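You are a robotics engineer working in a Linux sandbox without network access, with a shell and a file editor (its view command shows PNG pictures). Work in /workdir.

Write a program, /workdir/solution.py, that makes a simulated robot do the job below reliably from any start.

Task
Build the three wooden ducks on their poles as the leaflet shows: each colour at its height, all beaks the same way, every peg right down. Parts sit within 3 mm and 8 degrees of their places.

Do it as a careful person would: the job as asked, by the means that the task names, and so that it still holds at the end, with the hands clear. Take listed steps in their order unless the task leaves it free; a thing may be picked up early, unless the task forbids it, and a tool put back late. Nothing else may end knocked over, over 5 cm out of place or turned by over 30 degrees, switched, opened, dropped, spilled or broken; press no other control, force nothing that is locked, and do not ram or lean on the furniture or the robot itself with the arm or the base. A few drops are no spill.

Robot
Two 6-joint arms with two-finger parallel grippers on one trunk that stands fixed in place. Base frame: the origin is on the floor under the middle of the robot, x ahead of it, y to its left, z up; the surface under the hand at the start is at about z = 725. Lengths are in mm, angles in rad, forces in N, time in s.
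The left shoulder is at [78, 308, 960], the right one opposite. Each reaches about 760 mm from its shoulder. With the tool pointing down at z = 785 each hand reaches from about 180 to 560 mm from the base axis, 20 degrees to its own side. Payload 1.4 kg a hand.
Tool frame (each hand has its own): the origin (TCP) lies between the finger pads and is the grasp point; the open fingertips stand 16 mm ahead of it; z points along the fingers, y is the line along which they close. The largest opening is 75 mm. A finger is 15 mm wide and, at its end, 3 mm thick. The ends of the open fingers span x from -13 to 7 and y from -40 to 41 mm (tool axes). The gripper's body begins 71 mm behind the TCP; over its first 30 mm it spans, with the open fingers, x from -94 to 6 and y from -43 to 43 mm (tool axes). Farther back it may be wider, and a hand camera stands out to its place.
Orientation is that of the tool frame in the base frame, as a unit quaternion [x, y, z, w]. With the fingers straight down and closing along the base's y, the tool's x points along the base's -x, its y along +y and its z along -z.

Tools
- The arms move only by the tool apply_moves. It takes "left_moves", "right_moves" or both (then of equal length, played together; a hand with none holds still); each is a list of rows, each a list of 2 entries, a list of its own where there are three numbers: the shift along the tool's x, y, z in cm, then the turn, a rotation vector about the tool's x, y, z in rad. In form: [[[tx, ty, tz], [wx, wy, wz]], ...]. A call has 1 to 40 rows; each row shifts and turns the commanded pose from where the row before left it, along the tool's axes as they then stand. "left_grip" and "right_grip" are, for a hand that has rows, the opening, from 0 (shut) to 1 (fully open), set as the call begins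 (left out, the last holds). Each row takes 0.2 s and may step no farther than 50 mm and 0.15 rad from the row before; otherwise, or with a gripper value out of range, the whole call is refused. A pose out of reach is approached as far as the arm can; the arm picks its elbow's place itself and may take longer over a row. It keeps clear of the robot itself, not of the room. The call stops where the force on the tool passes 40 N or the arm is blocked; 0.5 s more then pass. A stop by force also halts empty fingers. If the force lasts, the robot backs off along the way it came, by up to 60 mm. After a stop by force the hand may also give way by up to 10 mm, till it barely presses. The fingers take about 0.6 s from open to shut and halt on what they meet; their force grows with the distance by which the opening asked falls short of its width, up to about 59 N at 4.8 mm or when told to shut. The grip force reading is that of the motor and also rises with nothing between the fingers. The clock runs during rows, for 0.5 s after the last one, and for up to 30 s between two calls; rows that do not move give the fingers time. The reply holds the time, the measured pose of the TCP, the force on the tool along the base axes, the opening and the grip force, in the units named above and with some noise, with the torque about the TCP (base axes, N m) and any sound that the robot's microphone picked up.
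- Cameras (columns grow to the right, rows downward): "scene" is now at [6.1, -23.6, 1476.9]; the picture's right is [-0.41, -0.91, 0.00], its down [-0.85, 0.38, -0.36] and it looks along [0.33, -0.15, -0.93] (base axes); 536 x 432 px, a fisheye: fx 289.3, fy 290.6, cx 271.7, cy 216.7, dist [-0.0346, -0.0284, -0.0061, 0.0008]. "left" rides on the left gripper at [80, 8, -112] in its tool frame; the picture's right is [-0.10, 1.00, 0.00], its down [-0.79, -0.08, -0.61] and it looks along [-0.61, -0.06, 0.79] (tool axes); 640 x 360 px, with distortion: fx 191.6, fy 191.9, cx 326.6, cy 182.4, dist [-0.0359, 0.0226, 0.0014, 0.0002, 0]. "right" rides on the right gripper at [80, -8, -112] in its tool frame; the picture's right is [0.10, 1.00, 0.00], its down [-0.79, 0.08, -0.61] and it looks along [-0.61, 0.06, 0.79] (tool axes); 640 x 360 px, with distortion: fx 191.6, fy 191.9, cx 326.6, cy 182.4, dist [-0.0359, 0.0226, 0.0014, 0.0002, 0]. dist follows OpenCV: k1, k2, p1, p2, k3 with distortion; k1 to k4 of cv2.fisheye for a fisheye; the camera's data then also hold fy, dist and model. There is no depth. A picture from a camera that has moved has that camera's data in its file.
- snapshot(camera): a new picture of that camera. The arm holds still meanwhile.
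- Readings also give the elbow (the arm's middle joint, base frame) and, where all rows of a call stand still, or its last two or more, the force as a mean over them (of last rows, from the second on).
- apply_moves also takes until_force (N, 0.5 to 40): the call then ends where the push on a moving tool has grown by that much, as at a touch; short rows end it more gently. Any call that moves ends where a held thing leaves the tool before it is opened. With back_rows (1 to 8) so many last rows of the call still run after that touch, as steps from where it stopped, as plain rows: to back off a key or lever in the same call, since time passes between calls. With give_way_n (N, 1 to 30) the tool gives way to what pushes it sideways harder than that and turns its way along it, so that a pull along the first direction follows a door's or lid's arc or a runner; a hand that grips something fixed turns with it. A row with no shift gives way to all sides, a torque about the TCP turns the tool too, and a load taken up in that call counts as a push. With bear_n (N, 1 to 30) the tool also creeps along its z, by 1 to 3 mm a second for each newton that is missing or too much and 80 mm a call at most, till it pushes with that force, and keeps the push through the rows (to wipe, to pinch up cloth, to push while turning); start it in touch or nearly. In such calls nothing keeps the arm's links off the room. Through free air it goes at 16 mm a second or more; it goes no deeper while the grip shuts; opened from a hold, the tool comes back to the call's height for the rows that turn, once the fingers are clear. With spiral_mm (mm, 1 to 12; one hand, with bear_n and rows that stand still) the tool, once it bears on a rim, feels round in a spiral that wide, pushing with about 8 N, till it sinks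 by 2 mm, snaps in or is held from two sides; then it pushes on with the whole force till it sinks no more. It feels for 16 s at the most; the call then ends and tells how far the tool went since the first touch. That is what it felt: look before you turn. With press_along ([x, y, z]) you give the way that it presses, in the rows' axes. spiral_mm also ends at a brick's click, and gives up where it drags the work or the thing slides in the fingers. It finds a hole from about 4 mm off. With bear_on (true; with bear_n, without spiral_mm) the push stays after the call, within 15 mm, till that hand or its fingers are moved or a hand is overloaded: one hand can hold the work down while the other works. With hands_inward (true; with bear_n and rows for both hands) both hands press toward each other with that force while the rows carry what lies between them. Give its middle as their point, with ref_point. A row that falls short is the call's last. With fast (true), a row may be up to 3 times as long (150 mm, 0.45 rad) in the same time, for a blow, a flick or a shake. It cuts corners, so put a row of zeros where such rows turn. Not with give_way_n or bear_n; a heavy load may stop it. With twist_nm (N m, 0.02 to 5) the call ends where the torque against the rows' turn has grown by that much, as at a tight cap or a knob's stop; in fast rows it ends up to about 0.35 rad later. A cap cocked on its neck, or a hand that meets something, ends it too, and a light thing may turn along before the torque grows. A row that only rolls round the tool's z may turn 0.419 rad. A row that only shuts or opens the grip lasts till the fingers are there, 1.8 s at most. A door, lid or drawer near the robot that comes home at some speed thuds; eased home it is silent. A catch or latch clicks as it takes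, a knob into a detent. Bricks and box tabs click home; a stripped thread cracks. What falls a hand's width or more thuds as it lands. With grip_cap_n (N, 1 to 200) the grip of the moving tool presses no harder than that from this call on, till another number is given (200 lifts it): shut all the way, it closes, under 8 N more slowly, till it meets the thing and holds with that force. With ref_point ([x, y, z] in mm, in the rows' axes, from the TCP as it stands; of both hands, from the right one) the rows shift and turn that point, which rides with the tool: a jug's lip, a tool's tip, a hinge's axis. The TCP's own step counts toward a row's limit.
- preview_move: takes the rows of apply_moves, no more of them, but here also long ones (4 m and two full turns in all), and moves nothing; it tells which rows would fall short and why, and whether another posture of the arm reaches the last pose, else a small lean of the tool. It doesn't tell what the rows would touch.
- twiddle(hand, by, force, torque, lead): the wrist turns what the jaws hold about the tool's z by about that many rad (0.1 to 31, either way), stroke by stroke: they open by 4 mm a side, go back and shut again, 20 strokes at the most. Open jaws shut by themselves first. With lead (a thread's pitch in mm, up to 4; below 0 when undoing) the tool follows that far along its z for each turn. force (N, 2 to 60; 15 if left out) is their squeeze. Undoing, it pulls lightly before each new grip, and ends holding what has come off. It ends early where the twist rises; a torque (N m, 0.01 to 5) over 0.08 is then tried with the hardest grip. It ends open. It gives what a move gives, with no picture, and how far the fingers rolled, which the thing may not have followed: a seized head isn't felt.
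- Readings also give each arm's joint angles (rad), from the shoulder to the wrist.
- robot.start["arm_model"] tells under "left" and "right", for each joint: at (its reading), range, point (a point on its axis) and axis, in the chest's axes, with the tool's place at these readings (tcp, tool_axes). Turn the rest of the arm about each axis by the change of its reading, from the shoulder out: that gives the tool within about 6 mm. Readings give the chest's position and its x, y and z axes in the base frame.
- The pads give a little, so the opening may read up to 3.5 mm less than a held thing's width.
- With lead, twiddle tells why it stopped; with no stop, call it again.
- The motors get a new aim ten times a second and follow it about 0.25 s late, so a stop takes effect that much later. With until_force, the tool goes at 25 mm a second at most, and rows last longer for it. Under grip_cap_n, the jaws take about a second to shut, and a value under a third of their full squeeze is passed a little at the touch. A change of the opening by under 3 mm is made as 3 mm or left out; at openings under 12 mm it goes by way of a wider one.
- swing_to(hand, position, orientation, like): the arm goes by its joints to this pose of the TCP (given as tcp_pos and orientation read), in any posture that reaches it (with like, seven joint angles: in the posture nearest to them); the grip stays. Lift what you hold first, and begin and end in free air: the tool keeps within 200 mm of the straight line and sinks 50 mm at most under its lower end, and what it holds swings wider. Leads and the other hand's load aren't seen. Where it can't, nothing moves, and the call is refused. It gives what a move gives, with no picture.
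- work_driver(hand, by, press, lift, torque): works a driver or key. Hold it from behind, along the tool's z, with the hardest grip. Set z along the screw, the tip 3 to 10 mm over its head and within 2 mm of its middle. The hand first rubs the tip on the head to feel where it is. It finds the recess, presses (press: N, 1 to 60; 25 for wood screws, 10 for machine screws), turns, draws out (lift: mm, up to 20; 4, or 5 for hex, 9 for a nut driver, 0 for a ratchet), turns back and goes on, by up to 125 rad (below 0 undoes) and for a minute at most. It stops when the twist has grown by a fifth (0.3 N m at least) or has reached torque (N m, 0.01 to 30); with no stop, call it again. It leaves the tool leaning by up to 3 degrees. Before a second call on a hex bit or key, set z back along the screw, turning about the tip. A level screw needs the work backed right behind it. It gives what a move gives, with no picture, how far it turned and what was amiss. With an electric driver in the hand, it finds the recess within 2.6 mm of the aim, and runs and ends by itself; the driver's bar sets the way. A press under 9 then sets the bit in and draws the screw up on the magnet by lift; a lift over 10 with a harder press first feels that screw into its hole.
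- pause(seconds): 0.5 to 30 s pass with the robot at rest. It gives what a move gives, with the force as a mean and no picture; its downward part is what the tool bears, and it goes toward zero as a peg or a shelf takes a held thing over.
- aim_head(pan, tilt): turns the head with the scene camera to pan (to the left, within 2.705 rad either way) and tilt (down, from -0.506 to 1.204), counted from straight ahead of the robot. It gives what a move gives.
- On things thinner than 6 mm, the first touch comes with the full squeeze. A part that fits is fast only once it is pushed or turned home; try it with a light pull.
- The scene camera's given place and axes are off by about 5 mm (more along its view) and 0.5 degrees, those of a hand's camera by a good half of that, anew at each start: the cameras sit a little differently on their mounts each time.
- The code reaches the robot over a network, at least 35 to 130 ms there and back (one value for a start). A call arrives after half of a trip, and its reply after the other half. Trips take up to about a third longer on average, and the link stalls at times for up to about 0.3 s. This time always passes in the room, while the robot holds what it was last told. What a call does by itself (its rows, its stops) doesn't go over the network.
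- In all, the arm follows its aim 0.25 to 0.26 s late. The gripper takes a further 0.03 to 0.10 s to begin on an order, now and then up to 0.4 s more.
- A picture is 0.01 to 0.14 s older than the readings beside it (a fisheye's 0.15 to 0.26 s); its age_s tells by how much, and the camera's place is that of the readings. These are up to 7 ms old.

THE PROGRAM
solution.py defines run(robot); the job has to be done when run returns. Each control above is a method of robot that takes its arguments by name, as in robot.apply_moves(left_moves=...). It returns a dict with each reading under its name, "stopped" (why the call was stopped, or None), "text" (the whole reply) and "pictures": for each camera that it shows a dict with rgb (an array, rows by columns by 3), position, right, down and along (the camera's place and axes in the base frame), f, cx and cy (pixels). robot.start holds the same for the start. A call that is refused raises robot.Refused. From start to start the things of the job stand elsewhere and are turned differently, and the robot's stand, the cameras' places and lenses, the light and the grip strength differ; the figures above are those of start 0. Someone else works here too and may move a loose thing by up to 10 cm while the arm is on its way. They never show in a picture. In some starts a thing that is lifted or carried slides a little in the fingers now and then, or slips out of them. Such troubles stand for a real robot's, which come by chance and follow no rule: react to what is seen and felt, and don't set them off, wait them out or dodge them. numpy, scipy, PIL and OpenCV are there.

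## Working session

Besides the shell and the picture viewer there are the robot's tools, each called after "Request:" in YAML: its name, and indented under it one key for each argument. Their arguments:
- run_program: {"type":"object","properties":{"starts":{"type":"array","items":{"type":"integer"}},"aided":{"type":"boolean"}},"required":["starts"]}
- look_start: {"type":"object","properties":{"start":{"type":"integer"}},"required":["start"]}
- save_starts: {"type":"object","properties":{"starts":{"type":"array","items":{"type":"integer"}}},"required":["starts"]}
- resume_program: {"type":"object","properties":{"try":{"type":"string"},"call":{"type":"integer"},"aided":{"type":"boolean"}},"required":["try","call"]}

Start 0 reads:
time_s: 0.0
left_tcp_pos: [288.0, 427.9, 982.5]
left_orientation: [-0.003, 1.0, 0.007, 0.0]
left_ft_force: [0.3, -1.0, 0.2]
left_ft_torque: [0.03, 0.03, -0.02]
left_width: 75.1
left_grasp_force: 0.0
left_joint angles: [-0.435, 0.101, 0.0, 1.709, 1.325, 1.583, -0.429]
left_elbow: [103.0, 320.1, 1223.0]
right_tcp_pos: [372.2, -270.3, 959.8]
right_orientation: [0.0, 1.0, 0.004, 0.003]
right_ft_force: [-0.2, 0.3, 0.5]
right_ft_torque: [0.02, 0.04, 0.01]
right_width: 75.1
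right_grasp_force: 0.1
right_joint angles: [0.08, 0.323, 0.0, 1.529, 1.285, 1.562, 0.079]
right_elbow: [162.9, -291.9, 1210.0]
chest position: [0.2, -0.1, 960.1]
chest axes: [[1.0, -0.0004, 0.0], [0.0004, 1.0, 0.0], [0.0, 0.0, 1.0]]
head pan, tilt: [-0.424, 1.201]
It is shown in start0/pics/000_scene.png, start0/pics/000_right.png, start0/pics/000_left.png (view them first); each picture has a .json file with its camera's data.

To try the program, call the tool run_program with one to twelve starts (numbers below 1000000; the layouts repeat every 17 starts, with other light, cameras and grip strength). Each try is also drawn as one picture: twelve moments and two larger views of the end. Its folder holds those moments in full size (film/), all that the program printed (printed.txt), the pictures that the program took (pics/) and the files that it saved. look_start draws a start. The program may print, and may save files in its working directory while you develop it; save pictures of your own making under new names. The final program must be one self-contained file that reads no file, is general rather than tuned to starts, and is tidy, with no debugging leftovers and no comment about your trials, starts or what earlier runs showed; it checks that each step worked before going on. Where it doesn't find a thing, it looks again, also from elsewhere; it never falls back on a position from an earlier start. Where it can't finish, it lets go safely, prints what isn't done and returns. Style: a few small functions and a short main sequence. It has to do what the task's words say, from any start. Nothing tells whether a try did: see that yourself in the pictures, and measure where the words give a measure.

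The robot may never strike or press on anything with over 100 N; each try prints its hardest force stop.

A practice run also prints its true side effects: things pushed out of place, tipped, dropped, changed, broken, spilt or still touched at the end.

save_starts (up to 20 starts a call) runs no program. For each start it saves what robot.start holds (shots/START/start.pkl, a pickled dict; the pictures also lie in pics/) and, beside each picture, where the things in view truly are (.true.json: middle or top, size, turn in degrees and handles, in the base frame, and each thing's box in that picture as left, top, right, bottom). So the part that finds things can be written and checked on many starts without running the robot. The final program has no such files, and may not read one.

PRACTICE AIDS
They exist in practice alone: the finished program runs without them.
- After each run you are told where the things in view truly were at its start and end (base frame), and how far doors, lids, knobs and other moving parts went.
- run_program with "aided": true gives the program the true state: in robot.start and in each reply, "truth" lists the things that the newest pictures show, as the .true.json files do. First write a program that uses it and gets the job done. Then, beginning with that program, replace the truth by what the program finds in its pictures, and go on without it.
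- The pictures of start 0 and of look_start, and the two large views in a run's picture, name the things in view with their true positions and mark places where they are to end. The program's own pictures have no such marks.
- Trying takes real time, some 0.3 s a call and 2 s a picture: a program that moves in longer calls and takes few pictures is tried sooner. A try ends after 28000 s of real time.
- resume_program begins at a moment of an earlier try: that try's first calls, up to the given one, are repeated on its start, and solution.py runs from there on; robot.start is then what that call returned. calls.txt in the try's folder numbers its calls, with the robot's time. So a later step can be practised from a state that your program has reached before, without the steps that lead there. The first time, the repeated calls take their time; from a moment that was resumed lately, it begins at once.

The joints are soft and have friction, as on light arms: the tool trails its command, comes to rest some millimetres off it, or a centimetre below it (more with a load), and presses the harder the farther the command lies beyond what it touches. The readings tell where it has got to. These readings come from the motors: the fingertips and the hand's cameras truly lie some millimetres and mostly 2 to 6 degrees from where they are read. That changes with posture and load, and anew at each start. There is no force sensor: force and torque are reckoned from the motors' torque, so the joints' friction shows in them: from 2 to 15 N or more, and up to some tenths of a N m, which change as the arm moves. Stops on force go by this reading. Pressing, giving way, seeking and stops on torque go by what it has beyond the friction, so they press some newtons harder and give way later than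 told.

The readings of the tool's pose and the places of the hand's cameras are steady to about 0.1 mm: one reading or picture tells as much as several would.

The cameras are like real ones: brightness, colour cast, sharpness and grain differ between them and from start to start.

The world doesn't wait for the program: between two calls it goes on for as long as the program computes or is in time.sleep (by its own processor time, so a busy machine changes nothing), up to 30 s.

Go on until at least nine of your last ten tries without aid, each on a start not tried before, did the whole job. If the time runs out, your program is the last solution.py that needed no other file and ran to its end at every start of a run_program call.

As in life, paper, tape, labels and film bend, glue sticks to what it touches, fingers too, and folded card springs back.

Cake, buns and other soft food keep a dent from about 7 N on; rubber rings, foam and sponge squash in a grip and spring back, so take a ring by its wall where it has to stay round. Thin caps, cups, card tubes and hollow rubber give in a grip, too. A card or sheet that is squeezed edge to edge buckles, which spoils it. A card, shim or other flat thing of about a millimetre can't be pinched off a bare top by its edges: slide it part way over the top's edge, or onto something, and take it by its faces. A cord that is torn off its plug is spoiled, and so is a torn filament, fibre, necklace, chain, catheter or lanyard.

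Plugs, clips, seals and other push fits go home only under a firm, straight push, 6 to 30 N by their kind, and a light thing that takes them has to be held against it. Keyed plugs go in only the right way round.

```bash
cd /workdir; ls -laR . | head -50; cat start0/pics/*.json; nproc; free -g; python3 -c "import cv2, scipy, numpy; print(cv2.__version__, scipy.__version__, numpy.__version__)"
```

```text
.:
total 16
drwxr-xr-x  4 agent agent 4096 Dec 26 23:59 .
drwxr-xr-x 22 root  root  4096 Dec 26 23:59 ..
drwxr-xr-x  2 agent agent 4096 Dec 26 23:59 pics
drwxr-xr-x  3 agent agent 4096 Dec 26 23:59 start0

./pics:
total 8
drwxr-xr-x 2 agent agent 4096 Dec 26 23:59 .
drwxr-xr-x 4 agent agent 4096 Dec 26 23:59 ..

./start0:
total 12
drwxr-xr-x 3 agent agent 4096 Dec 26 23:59 .
drwxr-xr-x 4 agent agent 4096 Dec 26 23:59 ..
drwxr-xr-x 2 agent agent 4096 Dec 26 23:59 pics

./start0/pics:
total 1060
drwxr-xr-x 2 agent agent   4096 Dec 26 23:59 .
drwxr-xr-x 3 agent agent   4096 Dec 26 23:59 ..
-rw-r--r-- 1 agent agent    275 Jan  1  1970 000_left.json
-rw-r--r-- 1 agent agent 324334 Jan  1  1970 000_left.png
-rw-r--r-- 1 agent agent    274 Jan  1  1970 000_right.json
-rw-r--r-- 1 agent agent 378661 Jan  1  1970 000_right.png
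-rw-r--r-- 1 agent agent    271 Jan  1  1970 000_scene.json
-rw-r--r-- 1 agent agent 356000 Jan  1  1970 000_scene.png
{"position": [207.7, 435.0, 1094.4], "right": [0.0918, 0.9956, 0.0143], "down": [0.7872, -0.0814, 0.6112], "along": [0.6098, -0.0448, -0.7913], "f": 191.6, "cx": 326.6, "cy": 182.4, "fy": 191.9, "dist": [-0.0359, 0.0226, 0.0014, 0.0002, 0], "model": "radial", "age_s": 0.049}{"position": [291.9, -279.8, 1070.5], "right": [-0.0982, 0.9951, 0.0088], "down": [0.7831, 0.0718, 0.6176], "along": [0.614, 0.0675, -0.7864], "f": 191.6, "cx": 326.6, "cy": 182.4, "fy": 191.9, "dist": [-0.0359, 0.0226, 0.0014, 0.0002, 0], "model": "radial", "age_s": 0.045}{"position": [6.1, -23.6, 1476.9], "right": [-0.4125, -0.9109, 0.0], "down": [-0.849, 0.3845, -0.3624], "along": [0.3301, -0.1495, -0.932], "f": 289.3, "cx": 271.7, "cy": 216.7, "fy": 290.6, "dist": [-0.0346, -0.0284, -0.0061, 0.0008], "model": "fisheye", "age_s": 0.215}2
               total        used        free      shared  buff/cache   available
Mem:               3           0           3           0           0           3
Swap:              0           0           0
4.12.0 1.16.1 2.3.5
```

View /workdir/start0/pics/000_scene.png

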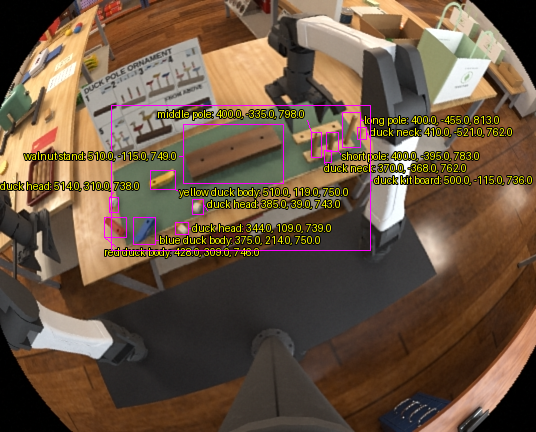

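View /workdir/start0/pics/000_right.png

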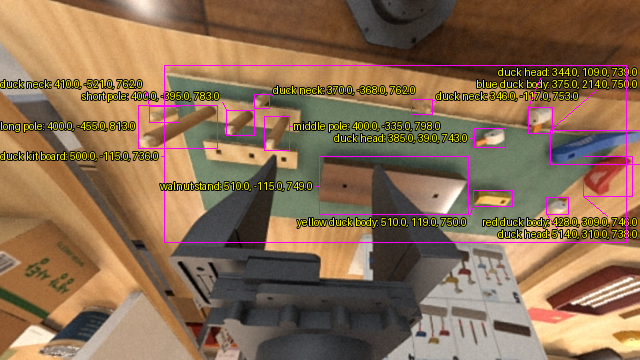

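View /workdir/start0/pics/000_left.png

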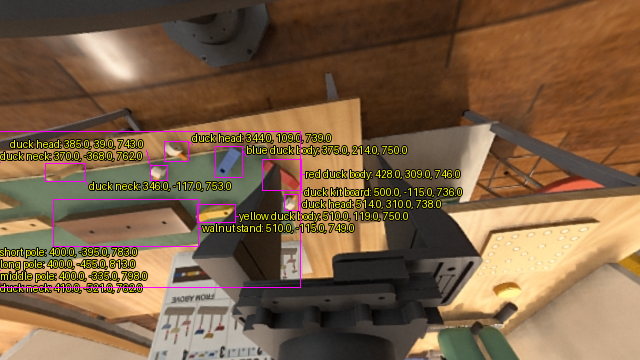

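Request:
save_starts:
  starts: [0,1,2,3,4,5,6,7,8,9,10,11,12,13,14,15,16]

```text
shots/0: start.pkl, pics/000_scene.true.json, pics/000_right.true.json, pics/000_left.true.json
shots/1: start.pkl, pics/000_scene.true.json, pics/000_right.true.json, pics/000_left.true.json
shots/2: start.pkl, pics/000_scene.true.json, pics/000_right.true.json, pics/000_left.true.json
shots/3: start.pkl, pics/000_scene.true.json, pics/000_right.true.json, pics/000_left.true.json
shots/4: start.pkl, pics/000_scene.true.json, pics/000_right.true.json, pics/000_left.true.json
shots/5: start.pkl, pics/000_scene.true.json, pics/000_right.true.json, pics/000_left.true.json
shots/6: start.pkl, pics/000_scene.true.json, pics/000_right.true.json, pics/000_left.true.json
shots/7: start.pkl, pics/000_scene.true.json, pics/000_right.true.json, pics/000_left.true.json
shots/8: start.pkl, pics/000_scene.true.json, pics/000_right.true.json, pics/000_left.true.json
shots/9: start.pkl, pics/000_scene.true.json, pics/000_right.true.json, pics/000_left.true.json
shots/10: start.pkl, pics/000_scene.true.json, pics/000_right.true.json, pics/000_left.true.json
shots/11: start.pkl, pics/000_scene.true.json, pics/000_right.true.json, pics/000_left.true.json
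shots/12: start.pkl, pics/000_scene.true.json, pics/000_right.true.json, pics/000_left.true.json
shots/13: start.pkl, pics/000_scene.true.json, pics/000_right.true.json, pics/000_left.true.json
shots/14: start.pkl, pics/000_scene.true.json, pics/000_right.true.json, pics/000_left.true.json
shots/15: start.pkl, pics/000_scene.true.json, pics/000_right.true.json, pics/000_left.true.json
shots/16: start.pkl, pics/000_scene.true.json, pics/000_right.true.json, pics/000_left.true.json
```

Request:
look_start:
  start: 1

```text
time_s: 0.0
left_tcp_pos: [310.7, 121.7, 960.6]
left_orientation: [0.002, 1.0, -0.001, 0.001]
left_ft_force: [-1.2, 0.1, -0.5]
left_ft_torque: [-0.02, 0.0, 0.01]
left_width: 75.1
left_grasp_force: 0.1
left_joint angles: [0.545, 0.276, 0.0, 1.588, 1.276, 1.569, 0.539]
left_elbow: [139.0, 252.1, 1214.0]
right_tcp_pos: [304.6, -134.3, 1003.1]
right_orientation: [0.0, 1.0, 0.004, -0.001]
right_ft_force: [0.0, -0.3, -0.8]
right_ft_torque: [0.03, 0.01, 0.0]
right_width: 75.1
right_grasp_force: 0.1
right_joint angles: [0.517, 0.236, 0.0, 1.47, 1.435, 1.562, 0.517]
right_elbow: [130.9, -260.0, 1217.0]
chest position: [0.1, 0.0, 959.9]
chest axes: [[1.0, -0.0004, 0.0], [0.0004, 1.0, 0.0], [0.0, 0.0, 1.0]]
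head pan, tilt: [-0.164, 1.201]
pictures: runs/002_start1/pics/000_scene.png, runs/002_start1/pics/000_right.png, runs/002_start1/pics/000_left.png
```

```bash
cd /workdir; ls shots/0 shots/0/pics; cat shots/0/pics/000_scene.true.json; python3 -c "
import pickle
d=pickle.load(open('shots/0/start.pkl','rb'))
for k,v in d.items():
    if k=='pictures':
        for c,p in v.items(): print(c,{a:(b if a!='rgb' else b.shape) for a,b in p.items()})
    else: print(k,':',v)
"
```

```text
shots/0:
pics
start.pkl

shots/0/pics:
000_left.json
000_left.png
000_left.true.json
000_right.json
000_right.png
000_right.true.json
000_scene.json
000_scene.png
000_scene.true.json
{"time_s": 0.0, "things": [{"name": "short pole", "centre": [400.0, -395.0, 783.0], "size": [16.0, 16.0, 94.0], "yaw": -90.0, "tilt": 0, "foot_top_z": [736.0, 830.0], "box": [326, 132, 338, 151]}, {"name": "red duck body", "centre": [428.0, 309.0, 746.0], "size": [88.0, 22.0, 33.0], "yaw": 32.0, "tilt": 20, "foot_top_z": [719.0, 773.0], "box": [104, 217, 126, 237]}, {"name": "duck neck", "centre": [346.0, -117.0, 753.0], "size": [14.0, 14.0, 56.0], "yaw": 81.0, "tilt": 0, "foot_top_z": [725.0, 781.0]}, {"name": "duck head", "centre": [514.0, 310.0, 738.0], "size": [43.0, 18.0, 19.0], "yaw": -55.0, "tilt": 23, "foot_top_z": [720.0, 756.0], "box": [109, 197, 118, 212]}, {"name": "long pole", "centre": [400.0, -455.0, 813.0], "size": [16.0, 16.0, 154.0], "yaw": -90.0, "tilt": 0, "foot_top_z": [736.0, 890.0], "box": [342, 112, 360, 147]}, {"name": "yellow duck body", "centre": [510.0, 119.0, 750.0], "size": [88.0, 22.0, 33.0], "yaw": -90.0, "tilt": 0, "foot_top_z": [734.0, 767.0], "box": [150, 170, 175, 189]}, {"name": "duck neck", "centre": [370.0, -368.0, 762.0], "size": [14.0, 14.0, 56.0], "yaw": -23.0, "tilt": 0,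 "foot_top_z": [734.0, 790.0], "box": [324, 150, 331, 162]}, {"name": "duck head", "centre": [385.0, 39.0, 743.0], "size": [43.0, 18.0, 19.0], "yaw": 131.0, "tilt": 0, "foot_top_z": [734.0, 753.0], "box": [192, 199, 203, 214]}, {"name": "middle pole", "centre": [400.0, -335.0, 798.0], "size": [16.0, 16.0, 124.0], "yaw": -90.0, "tilt": 0, "foot_top_z": [736.0, 860.0], "box": [311, 132, 321, 157]}, {"name": "blue duck body", "centre": [375.0, 214.0, 750.0], "size": [88.0, 22.0, 33.0], "yaw": 130.0, "tilt": 0, "foot_top_z": [734.0, 767.0], "box": [133, 217, 155, 244]}, {"name": "duck neck", "centre": [410.0, -521.0, 762.0], "size": [14.0, 14.0, 56.0], "yaw": -131.0, "tilt": 0, "foot_top_z": [734.0, 790.0], "box": [357, 127, 366, 139]}, {"name": "duck head", "centre": [344.0, 109.0, 739.0], "size": [43.0, 18.0, 19.0], "yaw": -152.0, "tilt": 12, "foot_top_z": [725.0, 753.0], "box": [175, 222, 188, 234]}, {"name": "duck kit board", "centre": [500.0, -115.0, 736.0], "size": [820.0, 290.0, 23.0], "yaw": -90.0, "tilt": 0, "foot_top_z": [725.0, 748.0], "box": [111, 105, 370, 250]}, {"name": "walnut stand", "centre": [510.0, -115.0, 749.0], "size": [290.0, 90.0, 30.0], "yaw": -90.0, "tilt": 0, "foot_top_z": [734.0, 764.0], "box": [183, 124, 283, 183]}]}stopped : None
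text : time_s: 0.0
left_tcp_pos: [288.0, 427.9, 982.5]
left_orientation: [-0.003, 1.0, 0.007, 0.0]
left_ft_force: [0.3, -1.0, 0.2]
left_ft_torque: [0.03, 0.03, -0.02]
left_width: 75.1
left_grasp_force: 0.0
left_joint angles: [-0.435, 0.101, 0.0, 1.709, 1.325, 1.583, -0.429]
left_elbow: [103.0, 320.1, 1223.0]
right_tcp_pos: [372.2, -270.3, 959.8]
right_orientation: [0.0, 1.0, 0.004, 0.003]
right_ft_force: [-0.2, 0.3, 0.5]
right_ft_torque: [0.02, 0.04, 0.01]
right_width: 75.1
right_grasp_force: 0.1
right_joint angles: [0.08, 0.323, 0.0, 1.529, 1.285, 1.562, 0.079]
right_elbow: [162.9, -291.9, 1210.0]
chest position: [0.2, -0.1, 960.1]
chest axes: [[1.0, -0.0004, 0.0], [0.0004, 1.0, 0.0], [0.0, 0.0, 1.0]]
head pan, tilt: [-0.424, 1.201]
time_s : 0.0
left_tcp_pos : [288.0, 427.9, 982.5]
left_orientation : [-0.003, 1.0, 0.007, 0.0]
left_ft_force : [0.3, -1.0, 0.2]
left_ft_torque : [0.03, 0.03, -0.02]
left_width : 75.1
left_grasp_force : 0.0
left_joint angles : [-0.435, 0.101, 0.0, 1.709, 1.325, 1.583, -0.429]
left_elbow : [103.0, 320.1, 1223.0]
right_tcp_pos : [372.2, -270.3, 959.8]
right_orientation : [0.0, 1.0, 0.004, 0.003]
right_ft_force : [-0.2, 0.3, 0.5]
right_ft_torque : [0.02, 0.04, 0.01]
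right_width : 75.1
right_grasp_force : 0.1
right_joint angles : [0.08, 0.323, 0.0, 1.529, 1.285, 1.562, 0.079]
right_elbow : [162.9, -291.9, 1210.0]
chest position : [0.2, -0.1, 960.1]
chest axes : [[1.0, -0.0004, 0.0], [0.0004, 1.0, 0.0], [0.0, 0.0, 1.0]]
head pan, tilt : [-0.424, 1.201]
scene {'position': array([   6.1,  -23.6, 1476.9]), 'right': array([-0.4125, -0.9109,  0.    ]), 'down': array([-0.849 ,  0.3845, -0.3624]), 'along': array([ 0.3301, -0.1495, -0.932 ]), 'f': 289.3, 'cx': 271.7, 'cy': 216.7, 'fy': 290.6, 'dist': array([-0.0346, -0.0284, -0.0061,  0.0008]), 'model': 'fisheye', 'age_s': 0.215, 'rgb': (432, 536, 3)}
right {'position': array([ 291.9, -279.8, 1070.5]), 'right': array([-0.0982,  0.9951,  0.0088]), 'down': array([0.7831, 0.0718, 0.6176]), 'along': array([ 0.614 ,  0.0675, -0.7864]), 'f': 191.6, 'cx': 326.6, 'cy': 182.4, 'fy': 191.9, 'dist': array([-0.0359,  0.0226,  0.0014,  0.0002,  0.    ]), 'model': 'radial', 'age_s': 0.045, 'rgb': (360, 640, 3)}
left {'position': array([ 207.7,  435. , 1094.4]), 'right': array([0.0918, 0.9956, 0.0143]), 'down': array([ 0.7872, -0.0814,  0.6112]), 'along': array([ 0.6098, -0.0448, -0.7913]), 'f': 191.6, 'cx': 326.6, 'cy': 182.4, 'fy': 191.9, 'dist': array([-0.0359,  0.0226,  0.0014,  0.0002,  0.    ]), 'model': 'radial', 'age_s': 0.049, 'rgb': (360, 640, 3)}
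arm_model : {'left': {'at': [-0.43441, 0.10158, 0.0, 1.70885, 1.3247, 1.58389, -0.42865], 'range': [[-2.58309, 3.01942], [-1.53589, 2.05949], [0.0, 0.0], [0.03491, 3.05433], [-1.53589, 1.53589], [0.03491, 3.10669], [-2.05949, 2.05949]], 'point': [[60.0, 300.0, -40.9], [78.2, 308.4, 0.0], [78.2, 308.4, 0.0], [102.4, 319.7, 262.6], [331.3, 425.8, 262.8], [367.5, 442.7, 189.0], [331.7, 426.5, 153.5]], 'axis': [[0.0, 0.0, -1.0], [-0.4208, 0.9071, 0.0], [0.0, 0.0, 0.0], [-0.4208, 0.9071, 0.0], [-0.4208, 0.9071, 0.0], [0.9071, 0.4208, 0.0065], [-0.0004, -0.0145, 0.9999]], 'slides': [False, False, False, False, False, False, False], 'tcp': [287.8, 428.2, 22.5], 'tool_axes': [[-1.0, -0.0057, -0.0005], [-0.0057, 0.9999, 0.0145], [0.0004, 0.0145, -0.9999]]}, 'right': {'at': [0.07976, 0.32271, 0.0, 1.52821, 1.28369, 1.56172, 0.07889], 'range': [[-2.58309, 3.01942], [-1.53589, 2.05949], [0.0, 0.0], [0.03491, 3.05433], [-1.53589, 1.53589], [0.03491, 3.10669], [-2.05949, 2.05949]], 'point': [[60.0, -300.0, -40.9], [79.9, -298.4, 0.0], [79.9, -298.4, 0.0], [163.4, -291.7, 250.4], [414.6, -271.6, 240.3], [454.5, -268.5, 166.6], [415.4, -271.3, 131.0]], 'axis': [[0.0, 0.0, 1.0], [-0.0797, 0.9968, 0.0], [0.0, 0.0, 0.0], [-0.0797, 0.9968, 0.0], [-0.0797, 0.9968, 0.0], [-0.9968, -0.0797, -0.007], [0.0063, 0.0096, -0.9999]], 'slides': [False, False, False, False, False, False, False], 'tcp': [372.2, -270.0, -0.2], 'tool_axes': [[-1.0, -0.0009, -0.0063], [-0.0009, 1.0, 0.0096], [0.0063, 0.0096, -0.9999]]}}
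```

View /workdir/runs/002_start1/pics/000_scene.png

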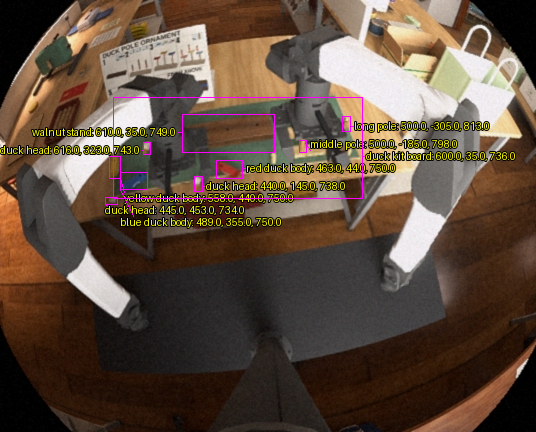

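```bash
cd /workdir; mkdir -p v; cat > layouts.py <<'E'
import json,glob
for s in range(17):
    th={}
    L=[]
    for c in ['scene','left','right']:
        for t in json.load(open(f'shots/{s}/pics/000_{c}.true.json'))['things']:
            k=(t['name'],tuple(t['centre']))
            if k not in th: th[k]=t
    print('start',s)
    for k in sorted(th):
        t=th[k]; print('   ',t['name'].ljust(18),t['centre'],t['size'],t['yaw'],t['tilt'],t['foot_top_z'],{a:b for a,b in t.items() if a not in('name','centre','size','yaw','tilt','foot_top_z','box')} or '')
E
python3 layouts.py; python3 -c "
import pickle,cv2
d=pickle.load(open('shots/0/start.pkl','rb'))
im=d['pictures']['scene']['rgb'][...,::-1]
cv2.imwrite('v/a.png',cv2.resize(im[20:270,60:400],None,fx=4,fy=4,interpolation=cv2.INTER_CUBIC))
im=d['pictures']['right']['rgb'][...,::-1]
cv2.imwrite('v/b.png',cv2.resize(im,None,fx=2.5,fy=2.5,interpolation=cv2.INTER_CUBIC))
"
```

```text
start 0
    blue duck body     [375.0, 214.0, 750.0] [88.0, 22.0, 33.0] 130.0 0 [734.0, 767.0] 
    duck head          [344.0, 109.0, 739.0] [43.0, 18.0, 19.0] -152.0 12 [725.0, 753.0] 
    duck head          [385.0, 39.0, 743.0] [43.0, 18.0, 19.0] 131.0 0 [734.0, 753.0] 
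    duck head          [514.0, 310.0, 738.0] [43.0, 18.0, 19.0] -55.0 23 [720.0, 756.0] 
    duck kit board     [500.0, -115.0, 736.0] [820.0, 290.0, 23.0] -90.0 0 [725.0, 748.0] 
    duck neck          [346.0, -117.0, 753.0] [14.0, 14.0, 56.0] 81.0 0 [725.0, 781.0] 
    duck neck          [370.0, -368.0, 762.0] [14.0, 14.0, 56.0] -23.0 0 [734.0, 790.0] 
    duck neck          [410.0, -521.0, 762.0] [14.0, 14.0, 56.0] -131.0 0 [734.0, 790.0] 
    long pole          [400.0, -455.0, 813.0] [16.0, 16.0, 154.0] -90.0 0 [736.0, 890.0] 
    middle pole        [400.0, -335.0, 798.0] [16.0, 16.0, 124.0] -90.0 0 [736.0, 860.0] 
    red duck body      [428.0, 309.0, 746.0] [88.0, 22.0, 33.0] 32.0 20 [719.0, 773.0] 
    short pole         [400.0, -395.0, 783.0] [16.0, 16.0, 94.0] -90.0 0 [736.0, 830.0] 
    walnut stand       [510.0, -115.0, 749.0] [290.0, 90.0, 30.0] -90.0 0 [734.0, 764.0] 
    yellow duck body   [510.0, 119.0, 750.0] [88.0, 22.0, 33.0] -90.0 0 [734.0, 767.0] 
start 1
    blue duck body     [489.0, 355.0, 750.0] [88.0, 22.0, 33.0] 115.0 0 [734.0, 767.0] 
    duck head          [440.0, 145.0, 738.0] [43.0, 18.0, 19.0] -27.0 22 [721.0, 756.0] 
    duck head          [445.0, 453.0, 734.0] [43.0, 18.0, 19.0] -104.0 0 [725.0, 744.0] 
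    duck head          [616.0, 323.0, 743.0] [43.0, 18.0, 19.0] -15.0 0 [734.0, 753.0] 
    duck kit board     [600.0, 35.0, 736.0] [820.0, 290.0, 23.0] -90.0 0 [725.0, 748.0] 
    duck neck          [467.0, -330.0, 762.0] [14.0, 14.0, 56.0] -125.0 0 [734.0, 790.0] 
    duck neck          [474.0, -93.0, 762.0] [14.0, 14.0, 56.0] -97.0 0 [734.0, 790.0] 
    duck neck          [652.0, -248.0, 762.0] [14.0, 14.0, 56.0] -47.0 0 [734.0, 790.0] 
    long pole          [500.0, -305.0, 813.0] [16.0, 16.0, 154.0] -90.0 0 [736.0, 890.0] 
    middle pole        [500.0, -185.0, 798.0] [16.0, 16.0, 124.0] -90.0 0 [736.0, 860.0] 
    red duck body      [463.0, 44.0, 750.0] [88.0, 22.0, 33.0] -131.0 0 [734.0, 767.0] 
    short pole         [500.0, -245.0, 783.0] [16.0, 16.0, 94.0] -90.0 0 [736.0, 830.0] 
    walnut stand       [610.0, 35.0, 749.0] [290.0, 90.0, 30.0] -90.0 0 [734.0, 764.0] 
    yellow duck body   [558.0, 440.0, 750.0] [88.0, 22.0, 33.0] -177.0 0 [734.0, 767.0] 
start 2
    blue duck body     [586.0, 286.0, 750.0] [88.0, 22.0, 33.0] 3.0 0 [734.0, 767.0] 
    duck head          [387.0, 434.0, 738.0] [43.0, 18.0, 19.0] 13.0 20 [721.0, 754.0] 
    duck head          [395.0, 345.0, 734.0] [43.0, 18.0, 19.0] -105.0 0 [725.0, 744.0] 
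    duck head          [456.0, 356.0, 743.0] [43.0, 18.0, 19.0] -112.0 0 [734.0, 753.0] 
    duck kit board     [550.0, 35.0, 736.0] [820.0, 290.0, 23.0] -90.0 0 [725.0, 748.0] 
    duck neck          [447.0, -114.0, 762.0] [14.0, 14.0, 56.0] 158.0 0 [734.0, 790.0] 
    duck neck          [465.0, -361.0, 762.0] [14.0, 14.0, 56.0] 18.0 0 [734.0, 790.0] 
    duck neck          [493.0, -212.0, 762.0] [14.0, 14.0, 56.0] 146.0 0 [734.0, 790.0] 
    long pole          [450.0, -305.0, 813.0] [16.0, 16.0, 154.0] -90.0 0 [736.0, 890.0] 
    middle pole        [450.0, -185.0, 798.0] [16.0, 16.0, 124.0] -90.0 0 [736.0, 860.0] 
    red duck body      [382.0, 79.0, 736.0] [88.0, 22.0, 33.0] 90.0 90 [725.0, 747.0] 
    short pole         [450.0, -245.0, 783.0] [16.0, 16.0, 94.0] -90.0 0 [736.0, 830.0] 
    walnut stand       [560.0, 35.0, 749.0] [290.0, 90.0, 30.0] -90.0 0 [734.0, 764.0] 
    yellow duck body   [389.0, 218.0, 741.0] [88.0, 22.0, 33.0] 96.0 0 [725.0, 758.0] 
start 3
    blue duck body     [479.0, 69.0, 750.0] [88.0, 22.0, 33.0] -177.0 0 [734.0, 767.0] 
    duck head          [394.0, 272.0, 734.0] [43.0, 18.0, 19.0] 94.0 90 [725.0, 743.0] 
    duck head          [487.0, 178.0, 743.0] [43.0, 18.0, 19.0] -158.0 0 [734.0, 753.0] 
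    duck head          [591.0, 256.0, 743.0] [43.0, 18.0, 19.0] -159.0 0 [734.0, 753.0] 
    duck kit board     [550.0, -115.0, 736.0] [820.0, 290.0, 23.0] -90.0 0 [725.0, 748.0] 
    duck neck          [399.0, -352.0, 753.0] [14.0, 14.0, 56.0] 12.0 0 [725.0, 781.0] 
    duck neck          [540.0, -517.0, 762.0] [14.0, 14.0, 56.0] 103.0 0 [734.0, 790.0] 
    duck neck          [577.0, -423.0, 741.0] [14.0, 14.0, 56.0] 82.0 90 [731.0, 751.0] 
    long pole          [450.0, -455.0, 813.0] [16.0, 16.0, 154.0] -90.0 0 [736.0, 890.0] 
    middle pole        [450.0, -335.0, 798.0] [16.0, 16.0, 124.0] -90.0 0 [736.0, 860.0] 
    red duck body      [403.0, -10.0, 750.0] [88.0, 22.0, 33.0] -147.0 0 [734.0, 767.0] 
    short pole         [450.0, -395.0, 783.0] [16.0, 16.0, 94.0] -90.0 0 [736.0, 830.0] 
    walnut stand       [560.0, -115.0, 749.0] [290.0, 90.0, 30.0] -90.0 0 [734.0, 764.0] 
    yellow duck body   [590.0, 113.0, 750.0] [88.0, 22.0, 33.0] 57.0 0 [734.0, 767.0] 
start 4
    blue duck body     [493.0, -117.0, 750.0] [88.0, 22.0, 33.0] 106.0 0 [734.0, 767.0] 
    duck head          [495.0, 280.0, 743.0] [43.0, 18.0, 19.0] -97.0 0 [734.0, 753.0] 
    duck head          [576.0, 307.0, 739.0] [43.0, 18.0, 19.0] 118.0 12 [725.0, 752.0] 
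    duck head          [632.0, 281.0, 743.0] [43.0, 18.0, 19.0] -16.0 0 [734.0, 753.0] 
    duck kit board     [600.0, -115.0, 736.0] [820.0, 290.0, 23.0] -90.0 0 [725.0, 748.0] 
    duck neck          [517.0, -510.0, 762.0] [14.0, 14.0, 56.0] 61.0 0 [734.0, 790.0] 
    duck neck          [627.0, -285.0, 762.0] [14.0, 14.0, 56.0] 23.0 0 [734.0, 790.0] 
    duck neck          [629.0, -378.0, 762.0] [14.0, 14.0, 56.0] 32.0 0 [734.0, 790.0] 
    long pole          [500.0, -455.0, 813.0] [16.0, 16.0, 154.0] -90.0 0 [736.0, 890.0] 
    middle pole        [500.0, -335.0, 798.0] [16.0, 16.0, 124.0] -90.0 0 [736.0, 860.0] 
    red duck body      [440.0, 196.0, 746.0] [88.0, 22.0, 33.0] -179.0 23 [713.0, 778.0] 
    short pole         [500.0, -395.0, 783.0] [16.0, 16.0, 94.0] -90.0 0 [736.0, 830.0] 
    walnut stand       [610.0, -115.0, 749.0] [290.0, 90.0, 30.0] -90.0 0 [734.0, 764.0] 
    yellow duck body   [564.0, 87.0, 750.0] [88.0, 22.0, 33.0] 68.0 0 [734.0, 767.0] 
start 5
    blue duck body     [323.0, 288.0, 750.0] [88.0, 22.0, 33.0] 16.0 0 [734.0, 767.0] 
    duck head          [333.0, 429.0, 743.0] [43.0, 18.0, 19.0] -81.0 0 [734.0, 753.0] 
    duck head          [394.0, 413.0, 743.0] [43.0, 18.0, 19.0] 144.0 0 [734.0, 753.0] 
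    duck head          [460.0, 439.0, 743.0] [43.0, 18.0, 19.0] -160.0 0 [734.0, 753.0] 
    duck kit board     [450.0, 35.0, 736.0] [820.0, 290.0, 23.0] -90.0 0 [725.0, 748.0] 
    duck neck          [293.0, -103.0, 753.0] [14.0, 14.0, 56.0] 77.0 0 [725.0, 781.0] 
    duck neck          [315.0, -333.0, 762.0] [14.0, 14.0, 56.0] -79.0 0 [734.0, 790.0] 
    duck neck          [478.0, -386.0, 753.0] [14.0, 14.0, 56.0] -39.0 0 [725.0, 781.0] 
    long pole          [350.0, -305.0, 813.0] [16.0, 16.0, 154.0] -90.0 0 [736.0, 890.0] 
    middle pole        [350.0, -185.0, 798.0] [16.0, 16.0, 124.0] -90.0 0 [736.0, 860.0] 
    red duck body      [474.0, 271.0, 750.0] [88.0, 22.0, 33.0] -127.0 0 [734.0, 767.0] 
    short pole         [350.0, -245.0, 783.0] [16.0, 16.0, 94.0] -90.0 0 [736.0, 830.0] 
    walnut stand       [460.0, 35.0, 749.0] [290.0, 90.0, 30.0] -90.0 0 [734.0, 764.0] 
    yellow duck body   [338.0, 148.0, 750.0] [88.0, 22.0, 33.0] -42.0 0 [734.0, 767.0] 
start 6
    blue duck body     [338.0, 186.0, 746.0] [88.0, 22.0, 33.0] -119.0 18 [720.0, 771.0] 
    duck head          [391.0, 267.0, 743.0] [43.0, 18.0, 19.0] 23.0 0 [734.0, 753.0] 
    duck head          [441.0, 508.0, 739.0] [43.0, 18.0, 19.0] -76.0 23 [721.0, 757.0] 
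    duck head          [504.0, 416.0, 743.0] [43.0, 18.0, 19.0] -97.0 0 [734.0, 753.0] 
    duck kit board     [500.0, 85.0, 736.0] [820.0, 290.0, 23.0] -90.0 0 [725.0, 748.0] 
    duck neck          [327.0, -177.0, 732.0] [14.0, 14.0, 56.0] -84.0 90 [724.0, 740.0] 
    duck neck          [397.0, -24.0, 762.0] [14.0, 14.0, 56.0] 81.0 0 [734.0, 790.0] 
    duck neck          [479.0, -323.0, 762.0] [14.0, 14.0, 56.0] 81.0 0 [734.0, 790.0] 
    long pole          [400.0, -255.0, 813.0] [16.0, 16.0, 154.0] -90.0 0 [736.0, 890.0] 
    middle pole        [400.0, -135.0, 798.0] [16.0, 16.0, 124.0] -90.0 0 [736.0, 860.0] 
    red duck body      [387.0, 464.0, 750.0] [88.0, 22.0, 33.0] 104.0 0 [734.0, 767.0] 
    short pole         [400.0, -195.0, 783.0] [16.0, 16.0, 94.0] -90.0 0 [736.0, 830.0] 
    walnut stand       [510.0, 85.0, 749.0] [290.0, 90.0, 30.0] -90.0 0 [734.0, 764.0] 
    yellow duck body   [519.0, 313.0, 750.0] [88.0, 22.0, 33.0] 29.0 0 [734.0, 767.0] 
start 7
    blue duck body     [413.0, 11.0, 750.0] [88.0, 22.0, 33.0] 119.0 0 [734.0, 767.0] 
    duck head          [436.0, 361.0, 737.0] [43.0, 18.0, 19.0] -138.0 23 [720.0, 755.0] 
    duck head          [441.0, 193.0, 743.0] [43.0, 18.0, 19.0] -150.0 0 [734.0, 753.0] 
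    duck head          [456.0, 110.0, 743.0] [43.0, 18.0, 19.0] -107.0 0 [734.0, 753.0] 
    duck kit board     [550.0, -65.0, 736.0] [820.0, 290.0, 23.0] -90.0 0 [725.0, 748.0] 
    duck neck          [377.0, -218.0, 732.0] [14.0, 14.0, 56.0] -85.0 90 [724.0, 740.0] 
    duck neck          [546.0, -482.0, 753.0] [14.0, 14.0, 56.0] 36.0 0 [725.0, 781.0] 
    duck neck          [554.0, -314.0, 762.0] [14.0, 14.0, 56.0] -95.0 0 [734.0, 790.0] 
    long pole          [450.0, -405.0, 813.0] [16.0, 16.0, 154.0] -90.0 0 [736.0, 890.0] 
    middle pole        [450.0, -285.0, 798.0] [16.0, 16.0, 124.0] -90.0 0 [736.0, 860.0] 
    red duck body      [421.0, 280.0, 750.0] [88.0, 22.0, 33.0] -123.0 0 [734.0, 767.0] 
    short pole         [450.0, -345.0, 783.0] [16.0, 16.0, 94.0] -90.0 0 [736.0, 830.0] 
    walnut stand       [560.0, -65.0, 749.0] [290.0, 90.0, 30.0] -90.0 0 [734.0, 764.0] 
    yellow duck body   [560.0, 169.0, 750.0] [88.0, 22.0, 33.0] -90.0 0 [734.0, 767.0] 
start 8
    blue duck body     [494.0, 222.0, 750.0] [88.0, 22.0, 33.0] -15.0 0 [734.0, 767.0] 
    duck head          [342.0, 242.0, 734.0] [43.0, 18.0, 19.0] -100.0 0 [725.0, 744.0] 
    duck head          [359.0, 333.0, 743.0] [43.0, 18.0, 19.0] -118.0 0 [734.0, 753.0] 
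    duck head          [388.0, 173.0, 743.0] [43.0, 18.0, 19.0] 27.0 0 [734.0, 753.0] 
    duck kit board     [500.0, -15.0, 736.0] [820.0, 290.0, 23.0] -90.0 0 [725.0, 748.0] 
    duck neck          [359.0, -34.0, 762.0] [14.0, 14.0, 56.0] -19.0 0 [734.0, 790.0] 
    duck neck          [369.0, -432.0, 753.0] [14.0, 14.0, 56.0] 27.0 0 [725.0, 781.0] 
    duck neck          [534.0, -357.0, 762.0] [14.0, 14.0, 56.0] -134.0 0 [734.0, 790.0] 
    long pole          [400.0, -355.0, 813.0] [16.0, 16.0, 154.0] -90.0 0 [736.0, 890.0] 
    middle pole        [400.0, -235.0, 798.0] [16.0, 16.0, 124.0] -90.0 0 [736.0, 860.0] 
    red duck body      [489.0, 284.0, 750.0] [88.0, 22.0, 33.0] 175.0 0 [734.0, 767.0] 
    short pole         [400.0, -295.0, 783.0] [16.0, 16.0, 94.0] -90.0 0 [736.0, 830.0] 
    walnut stand       [510.0, -15.0, 749.0] [290.0, 90.0, 30.0] -90.0 0 [734.0, 764.0] 
    yellow duck body   [384.0, 67.0, 750.0] [88.0, 22.0, 33.0] 0.0 0 [734.0, 767.0] 
start 9
    blue duck body     [342.0, -7.0, 746.0] [88.0, 22.0, 33.0] -173.0 25 [712.0, 780.0] 
    duck head          [331.0, 172.0, 734.0] [43.0, 18.0, 19.0] -14.0 0 [725.0, 744.0] 
    duck head          [378.0, 399.0, 743.0] [43.0, 18.0, 19.0] 80.0 24 [725.0, 760.0] 
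    duck head          [502.0, 256.0, 743.0] [43.0, 18.0, 19.0] 146.0 0 [734.0, 753.0] 
    duck kit board     [500.0, -15.0, 736.0] [820.0, 290.0, 23.0] -90.0 0 [725.0, 748.0] 
    duck neck          [372.0, -70.0, 762.0] [14.0, 14.0, 56.0] -87.0 0 [734.0, 790.0] 
    duck neck          [561.0, -382.0, 762.0] [14.0, 14.0, 56.0] 81.0 0 [734.0, 790.0] 
    duck neck          [594.0, -271.0, 762.0] [14.0, 14.0, 56.0] 7.0 0 [734.0, 790.0] 
    long pole          [400.0, -355.0, 813.0] [16.0, 16.0, 154.0] -90.0 0 [736.0, 890.0] 
    middle pole        [400.0, -235.0, 798.0] [16.0, 16.0, 124.0] -90.0 0 [736.0, 860.0] 
    red duck body      [484.0, 197.0, 750.0] [88.0, 22.0, 33.0] -22.0 0 [734.0, 767.0] 
    short pole         [400.0, -295.0, 783.0] [16.0, 16.0, 94.0] -90.0 0 [736.0, 830.0] 
    walnut stand       [510.0, -15.0, 749.0] [290.0, 90.0, 30.0] -90.0 0 [734.0, 764.0] 
    yellow duck body   [524.0, 389.0, 750.0] [88.0, 22.0, 33.0] -76.0 0 [734.0, 767.0] 
start 10
    blue duck body     [550.0, 146.0, 750.0] [88.0, 22.0, 33.0] 129.0 0 [734.0, 767.0] 
    duck head          [432.0, 111.0, 737.0] [43.0, 18.0, 19.0] 12.0 18 [721.0, 753.0] 
    duck head          [449.0, 240.0, 741.0] [43.0, 18.0, 19.0] 166.0 19 [725.0, 757.0] 
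    duck head          [625.0, 109.0, 743.0] [43.0, 18.0, 19.0] 10.0 0 [734.0, 753.0] 
    duck neck          [468.0, -376.0, 762.0] [14.0, 14.0, 56.0] -168.0 0 [734.0, 790.0] 
    duck neck          [476.0, -145.0, 762.0] [14.0, 14.0, 56.0] 152.0 0 [734.0, 790.0] 
    duck neck          [588.0, -445.0, 762.0] [14.0, 14.0, 56.0] 25.0 0 [734.0, 790.0] 
    long pole          [500.0, -405.0, 813.0] [16.0, 16.0, 154.0] -90.0 0 [736.0, 890.0] 
    middle pole        [500.0, -285.0, 798.0] [16.0, 16.0, 124.0] -90.0 0 [736.0, 860.0] 
    red duck body      [482.0, -16.0, 750.0] [88.0, 22.0, 33.0] 84.0 0 [734.0, 767.0] 
    short pole         [500.0, -345.0, 783.0] [16.0, 16.0, 94.0] -90.0 0 [736.0, 830.0] 
    yellow duck body   [532.0, 317.0, 750.0] [88.0, 22.0, 33.0] 93.0 0 [734.0, 767.0] 
start 11
    blue duck body     [397.0, 46.0, 749.0] [88.0, 22.0, 33.0] 55.0 16 [724.0, 774.0] 
    duck head          [417.0, 198.0, 743.0] [43.0, 18.0, 19.0] -105.0 0 [734.0, 753.0] 
    duck head          [459.0, 347.0, 743.0] [43.0, 18.0, 19.0] -31.0 0 [734.0, 753.0] 
    duck head          [525.0, 455.0, 739.0] [43.0, 18.0, 19.0] 52.0 13 [725.0, 753.0] 
    duck neck          [423.0, -95.0, 762.0] [14.0, 14.0, 56.0] -26.0 0 [734.0, 790.0] 
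    duck neck          [495.0, -275.0, 762.0] [14.0, 14.0, 56.0] 77.0 0 [734.0, 790.0] 
    duck neck          [579.0, -300.0, 762.0] [14.0, 14.0, 56.0] 66.0 0 [734.0, 790.0] 
    long pole          [450.0, -305.0, 813.0] [16.0, 16.0, 154.0] -90.0 0 [736.0, 890.0] 
    middle pole        [450.0, -185.0, 798.0] [16.0, 16.0, 124.0] -90.0 0 [736.0, 860.0] 
    red duck body      [445.0, 298.0, 750.0] [88.0, 22.0, 33.0] -175.0 0 [734.0, 767.0] 
    short pole         [450.0, -245.0, 783.0] [16.0, 16.0, 94.0] -90.0 0 [736.0, 830.0] 
    yellow duck body   [525.0, 229.0, 750.0] [88.0, 22.0, 33.0] -27.0 0 [734.0, 767.0] 
start 12
    blue duck body     [358.0, -6.0, 750.0] [88.0, 22.0, 33.0] 155.0 0 [734.0, 767.0] 
    duck head          [332.0, 180.0, 734.0] [43.0, 18.0, 19.0] -61.0 90 [725.0, 743.0] 
    duck head          [398.0, -83.0, 743.0] [43.0, 18.0, 19.0] 152.0 0 [734.0, 753.0] 
    duck head          [464.0, 317.0, 734.0] [43.0, 18.0, 19.0] -17.0 90 [725.0, 743.0] 
    duck kit board     [500.0, -115.0, 736.0] [820.0, 290.0, 23.0] -90.0 0 [725.0, 748.0] 
    duck neck          [437.0, -302.0, 762.0] [14.0, 14.0, 56.0] -169.0 0 [734.0, 790.0] 
    duck neck          [460.0, -507.0, 762.0] [14.0, 14.0, 56.0] -83.0 0 [734.0, 790.0] 
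    duck neck          [525.0, -404.0, 762.0] [14.0, 14.0, 56.0] 85.0 0 [734.0, 790.0] 
    long pole          [400.0, -455.0, 813.0] [16.0, 16.0, 154.0] -90.0 0 [736.0, 890.0] 
    middle pole        [400.0, -335.0, 798.0] [16.0, 16.0, 124.0] -90.0 0 [736.0, 860.0] 
    red duck body      [376.0, 88.0, 750.0] [88.0, 22.0, 33.0] 68.0 0 [734.0, 767.0] 
    short pole         [400.0, -395.0, 783.0] [16.0, 16.0, 94.0] -90.0 0 [736.0, 830.0] 
    walnut stand       [510.0, -115.0, 749.0] [290.0, 90.0, 30.0] -90.0 0 [734.0, 764.0] 
    yellow duck body   [341.0, -156.0, 746.0] [88.0, 22.0, 33.0] 149.0 19 [716.0, 776.0] 
start 13
    blue duck body     [414.0, 137.0, 750.0] [88.0, 22.0, 33.0] -81.0 0 [734.0, 767.0] 
    duck head          [442.0, 317.0, 743.0] [43.0, 18.0, 19.0] -136.0 0 [734.0, 753.0] 
    duck head          [449.0, 394.0, 743.0] [43.0, 18.0, 19.0] -23.0 0 [734.0, 753.0] 
    duck head          [517.0, 439.0, 743.0] [43.0, 18.0, 19.0] -171.0 0 [734.0, 753.0] 
    duck kit board     [550.0, 35.0, 736.0] [820.0, 290.0, 23.0] -90.0 0 [725.0, 748.0] 
    duck neck          [469.0, -95.0, 762.0] [14.0, 14.0, 56.0] -143.0 0 [734.0, 790.0] 
    duck neck          [562.0, -269.0, 762.0] [14.0, 14.0, 56.0] 6.0 0 [734.0, 790.0] 
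    duck neck          [574.0, -237.0, 762.0] [14.0, 14.0, 56.0] -77.0 0 [734.0, 790.0] 
    long pole          [450.0, -305.0, 813.0] [16.0, 16.0, 154.0] -90.0 0 [736.0, 890.0] 
    middle pole        [450.0, -185.0, 798.0] [16.0, 16.0, 124.0] -90.0 0 [736.0, 860.0] 
    red duck body      [500.0, 269.0, 750.0] [88.0, 22.0, 33.0] -90.0 0 [734.0, 767.0] 
    short pole         [450.0, -245.0, 783.0] [16.0, 16.0, 94.0] -90.0 0 [736.0, 830.0] 
    walnut stand       [560.0, 35.0, 749.0] [290.0, 90.0, 30.0] -90.0 0 [734.0, 764.0] 
    yellow duck body   [560.0, 269.0, 750.0] [88.0, 22.0, 33.0] -90.0 0 [734.0, 767.0] 
start 14
    blue duck body     [406.0, 426.0, 750.0] [88.0, 22.0, 33.0] 124.0 0 [734.0, 767.0] 
    duck head          [559.0, 302.0, 743.0] [43.0, 18.0, 19.0] 114.0 0 [734.0, 753.0] 
    duck head          [574.0, 458.0, 734.0] [43.0, 18.0, 19.0] 7.0 0 [725.0, 744.0] 
    duck head          [582.0, 386.0, 743.0] [43.0, 18.0, 19.0] -91.0 0 [734.0, 753.0] 
    duck kit board     [550.0, 35.0, 736.0] [820.0, 290.0, 23.0] -90.0 0 [725.0, 748.0] 
    duck neck          [395.0, -322.0, 753.0] [14.0, 14.0, 56.0] -141.0 0 [725.0, 781.0] 
    duck neck          [460.0, -133.0, 762.0] [14.0, 14.0, 56.0] 88.0 0 [734.0, 790.0] 
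    duck neck          [568.0, -231.0, 762.0] [14.0, 14.0, 56.0] -113.0 0 [734.0, 790.0] 
    long pole          [450.0, -305.0, 813.0] [16.0, 16.0, 154.0] -90.0 0 [736.0, 890.0] 
    middle pole        [450.0, -185.0, 798.0] [16.0, 16.0, 124.0] -90.0 0 [736.0, 860.0] 
    red duck body      [379.0, 313.0, 736.0] [88.0, 22.0, 33.0] 95.0 90 [725.0, 747.0] 
    short pole         [450.0, -245.0, 783.0] [16.0, 16.0, 94.0] -90.0 0 [736.0, 830.0] 
    walnut stand       [560.0, 35.0, 749.0] [290.0, 90.0, 30.0] -90.0 0 [734.0, 764.0] 
    yellow duck body   [428.0, 138.0, 750.0] [88.0, 22.0, 33.0] -135.0 0 [734.0, 767.0] 
start 15
    blue duck body     [345.0, 248.0, 749.0] [88.0, 22.0, 33.0] 8.0 12 [723.0, 774.0] 
    duck head          [371.0, 380.0, 743.0] [43.0, 18.0, 19.0] -74.0 0 [734.0, 753.0] 
    duck head          [413.0, 175.0, 743.0] [43.0, 18.0, 19.0] 165.0 0 [734.0, 753.0] 
    duck head          [486.0, 378.0, 743.0] [43.0, 18.0, 19.0] 176.0 0 [734.0, 753.0] 
    duck kit board     [500.0, -15.0, 736.0] [820.0, 290.0, 23.0] -90.0 0 [725.0, 748.0] 
    duck neck          [345.0, -330.0, 753.0] [14.0, 14.0, 56.0] 86.0 0 [725.0, 781.0] 
    duck neck          [346.0, -153.0, 753.0] [14.0, 14.0, 56.0] -133.0 0 [725.0, 781.0] 
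    duck neck          [493.0, -409.0, 762.0] [14.0, 14.0, 56.0] 74.0 0 [734.0, 790.0] 
    long pole          [400.0, -355.0, 813.0] [16.0, 16.0, 154.0] -90.0 0 [736.0, 890.0] 
    middle pole        [400.0, -235.0, 798.0] [16.0, 16.0, 124.0] -90.0 0 [736.0, 860.0] 
    red duck body      [372.0, 70.0, 750.0] [88.0, 22.0, 33.0] 65.0 0 [734.0, 767.0] 
    short pole         [400.0, -295.0, 783.0] [16.0, 16.0, 94.0] -90.0 0 [736.0, 830.0] 
    walnut stand       [510.0, -15.0, 749.0] [290.0, 90.0, 30.0] -90.0 0 [734.0, 764.0] 
    yellow duck body   [473.0, 263.0, 750.0] [88.0, 22.0, 33.0] 40.0 0 [734.0, 767.0] 
start 16
    blue duck body     [375.0, 128.0, 750.0] [88.0, 22.0, 33.0] -45.0 0 [734.0, 767.0] 
    duck head          [364.0, 229.0, 743.0] [43.0, 18.0, 19.0] 12.0 0 [734.0, 753.0] 
    duck head          [424.0, 333.0, 743.0] [43.0, 18.0, 19.0] -167.0 0 [734.0, 753.0] 
    duck head          [465.0, 182.0, 743.0] [43.0, 18.0, 19.0] 112.0 0 [734.0, 753.0] 
    duck kit board     [500.0, -65.0, 736.0] [820.0, 290.0, 23.0] -90.0 0 [725.0, 748.0] 
    duck neck          [471.0, -482.0, 753.0] [14.0, 14.0, 56.0] 161.0 0 [725.0, 781.0] 
    duck neck          [514.0, -252.0, 762.0] [14.0, 14.0, 56.0] 18.0 0 [734.0, 790.0] 
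    duck neck          [570.0, -429.0, 762.0] [14.0, 14.0, 56.0] 25.0 0 [734.0, 790.0] 
    long pole          [400.0, -405.0, 813.0] [16.0, 16.0, 154.0] -90.0 0 [736.0, 890.0] 
    middle pole        [400.0, -285.0, 798.0] [16.0, 16.0, 124.0] -90.0 0 [736.0, 860.0] 
    red duck body      [357.0, 38.0, 750.0] [88.0, 22.0, 33.0] 179.0 0 [734.0, 767.0] 
    short pole         [400.0, -345.0, 783.0] [16.0, 16.0, 94.0] -90.0 0 [736.0, 830.0] 
    walnut stand       [510.0, -65.0, 749.0] [290.0, 90.0, 30.0] -90.0 0 [734.0, 764.0] 
    yellow duck body   [517.0, 274.0, 750.0] [88.0, 22.0, 33.0] -125.0 0 [734.0, 767.0] 
```

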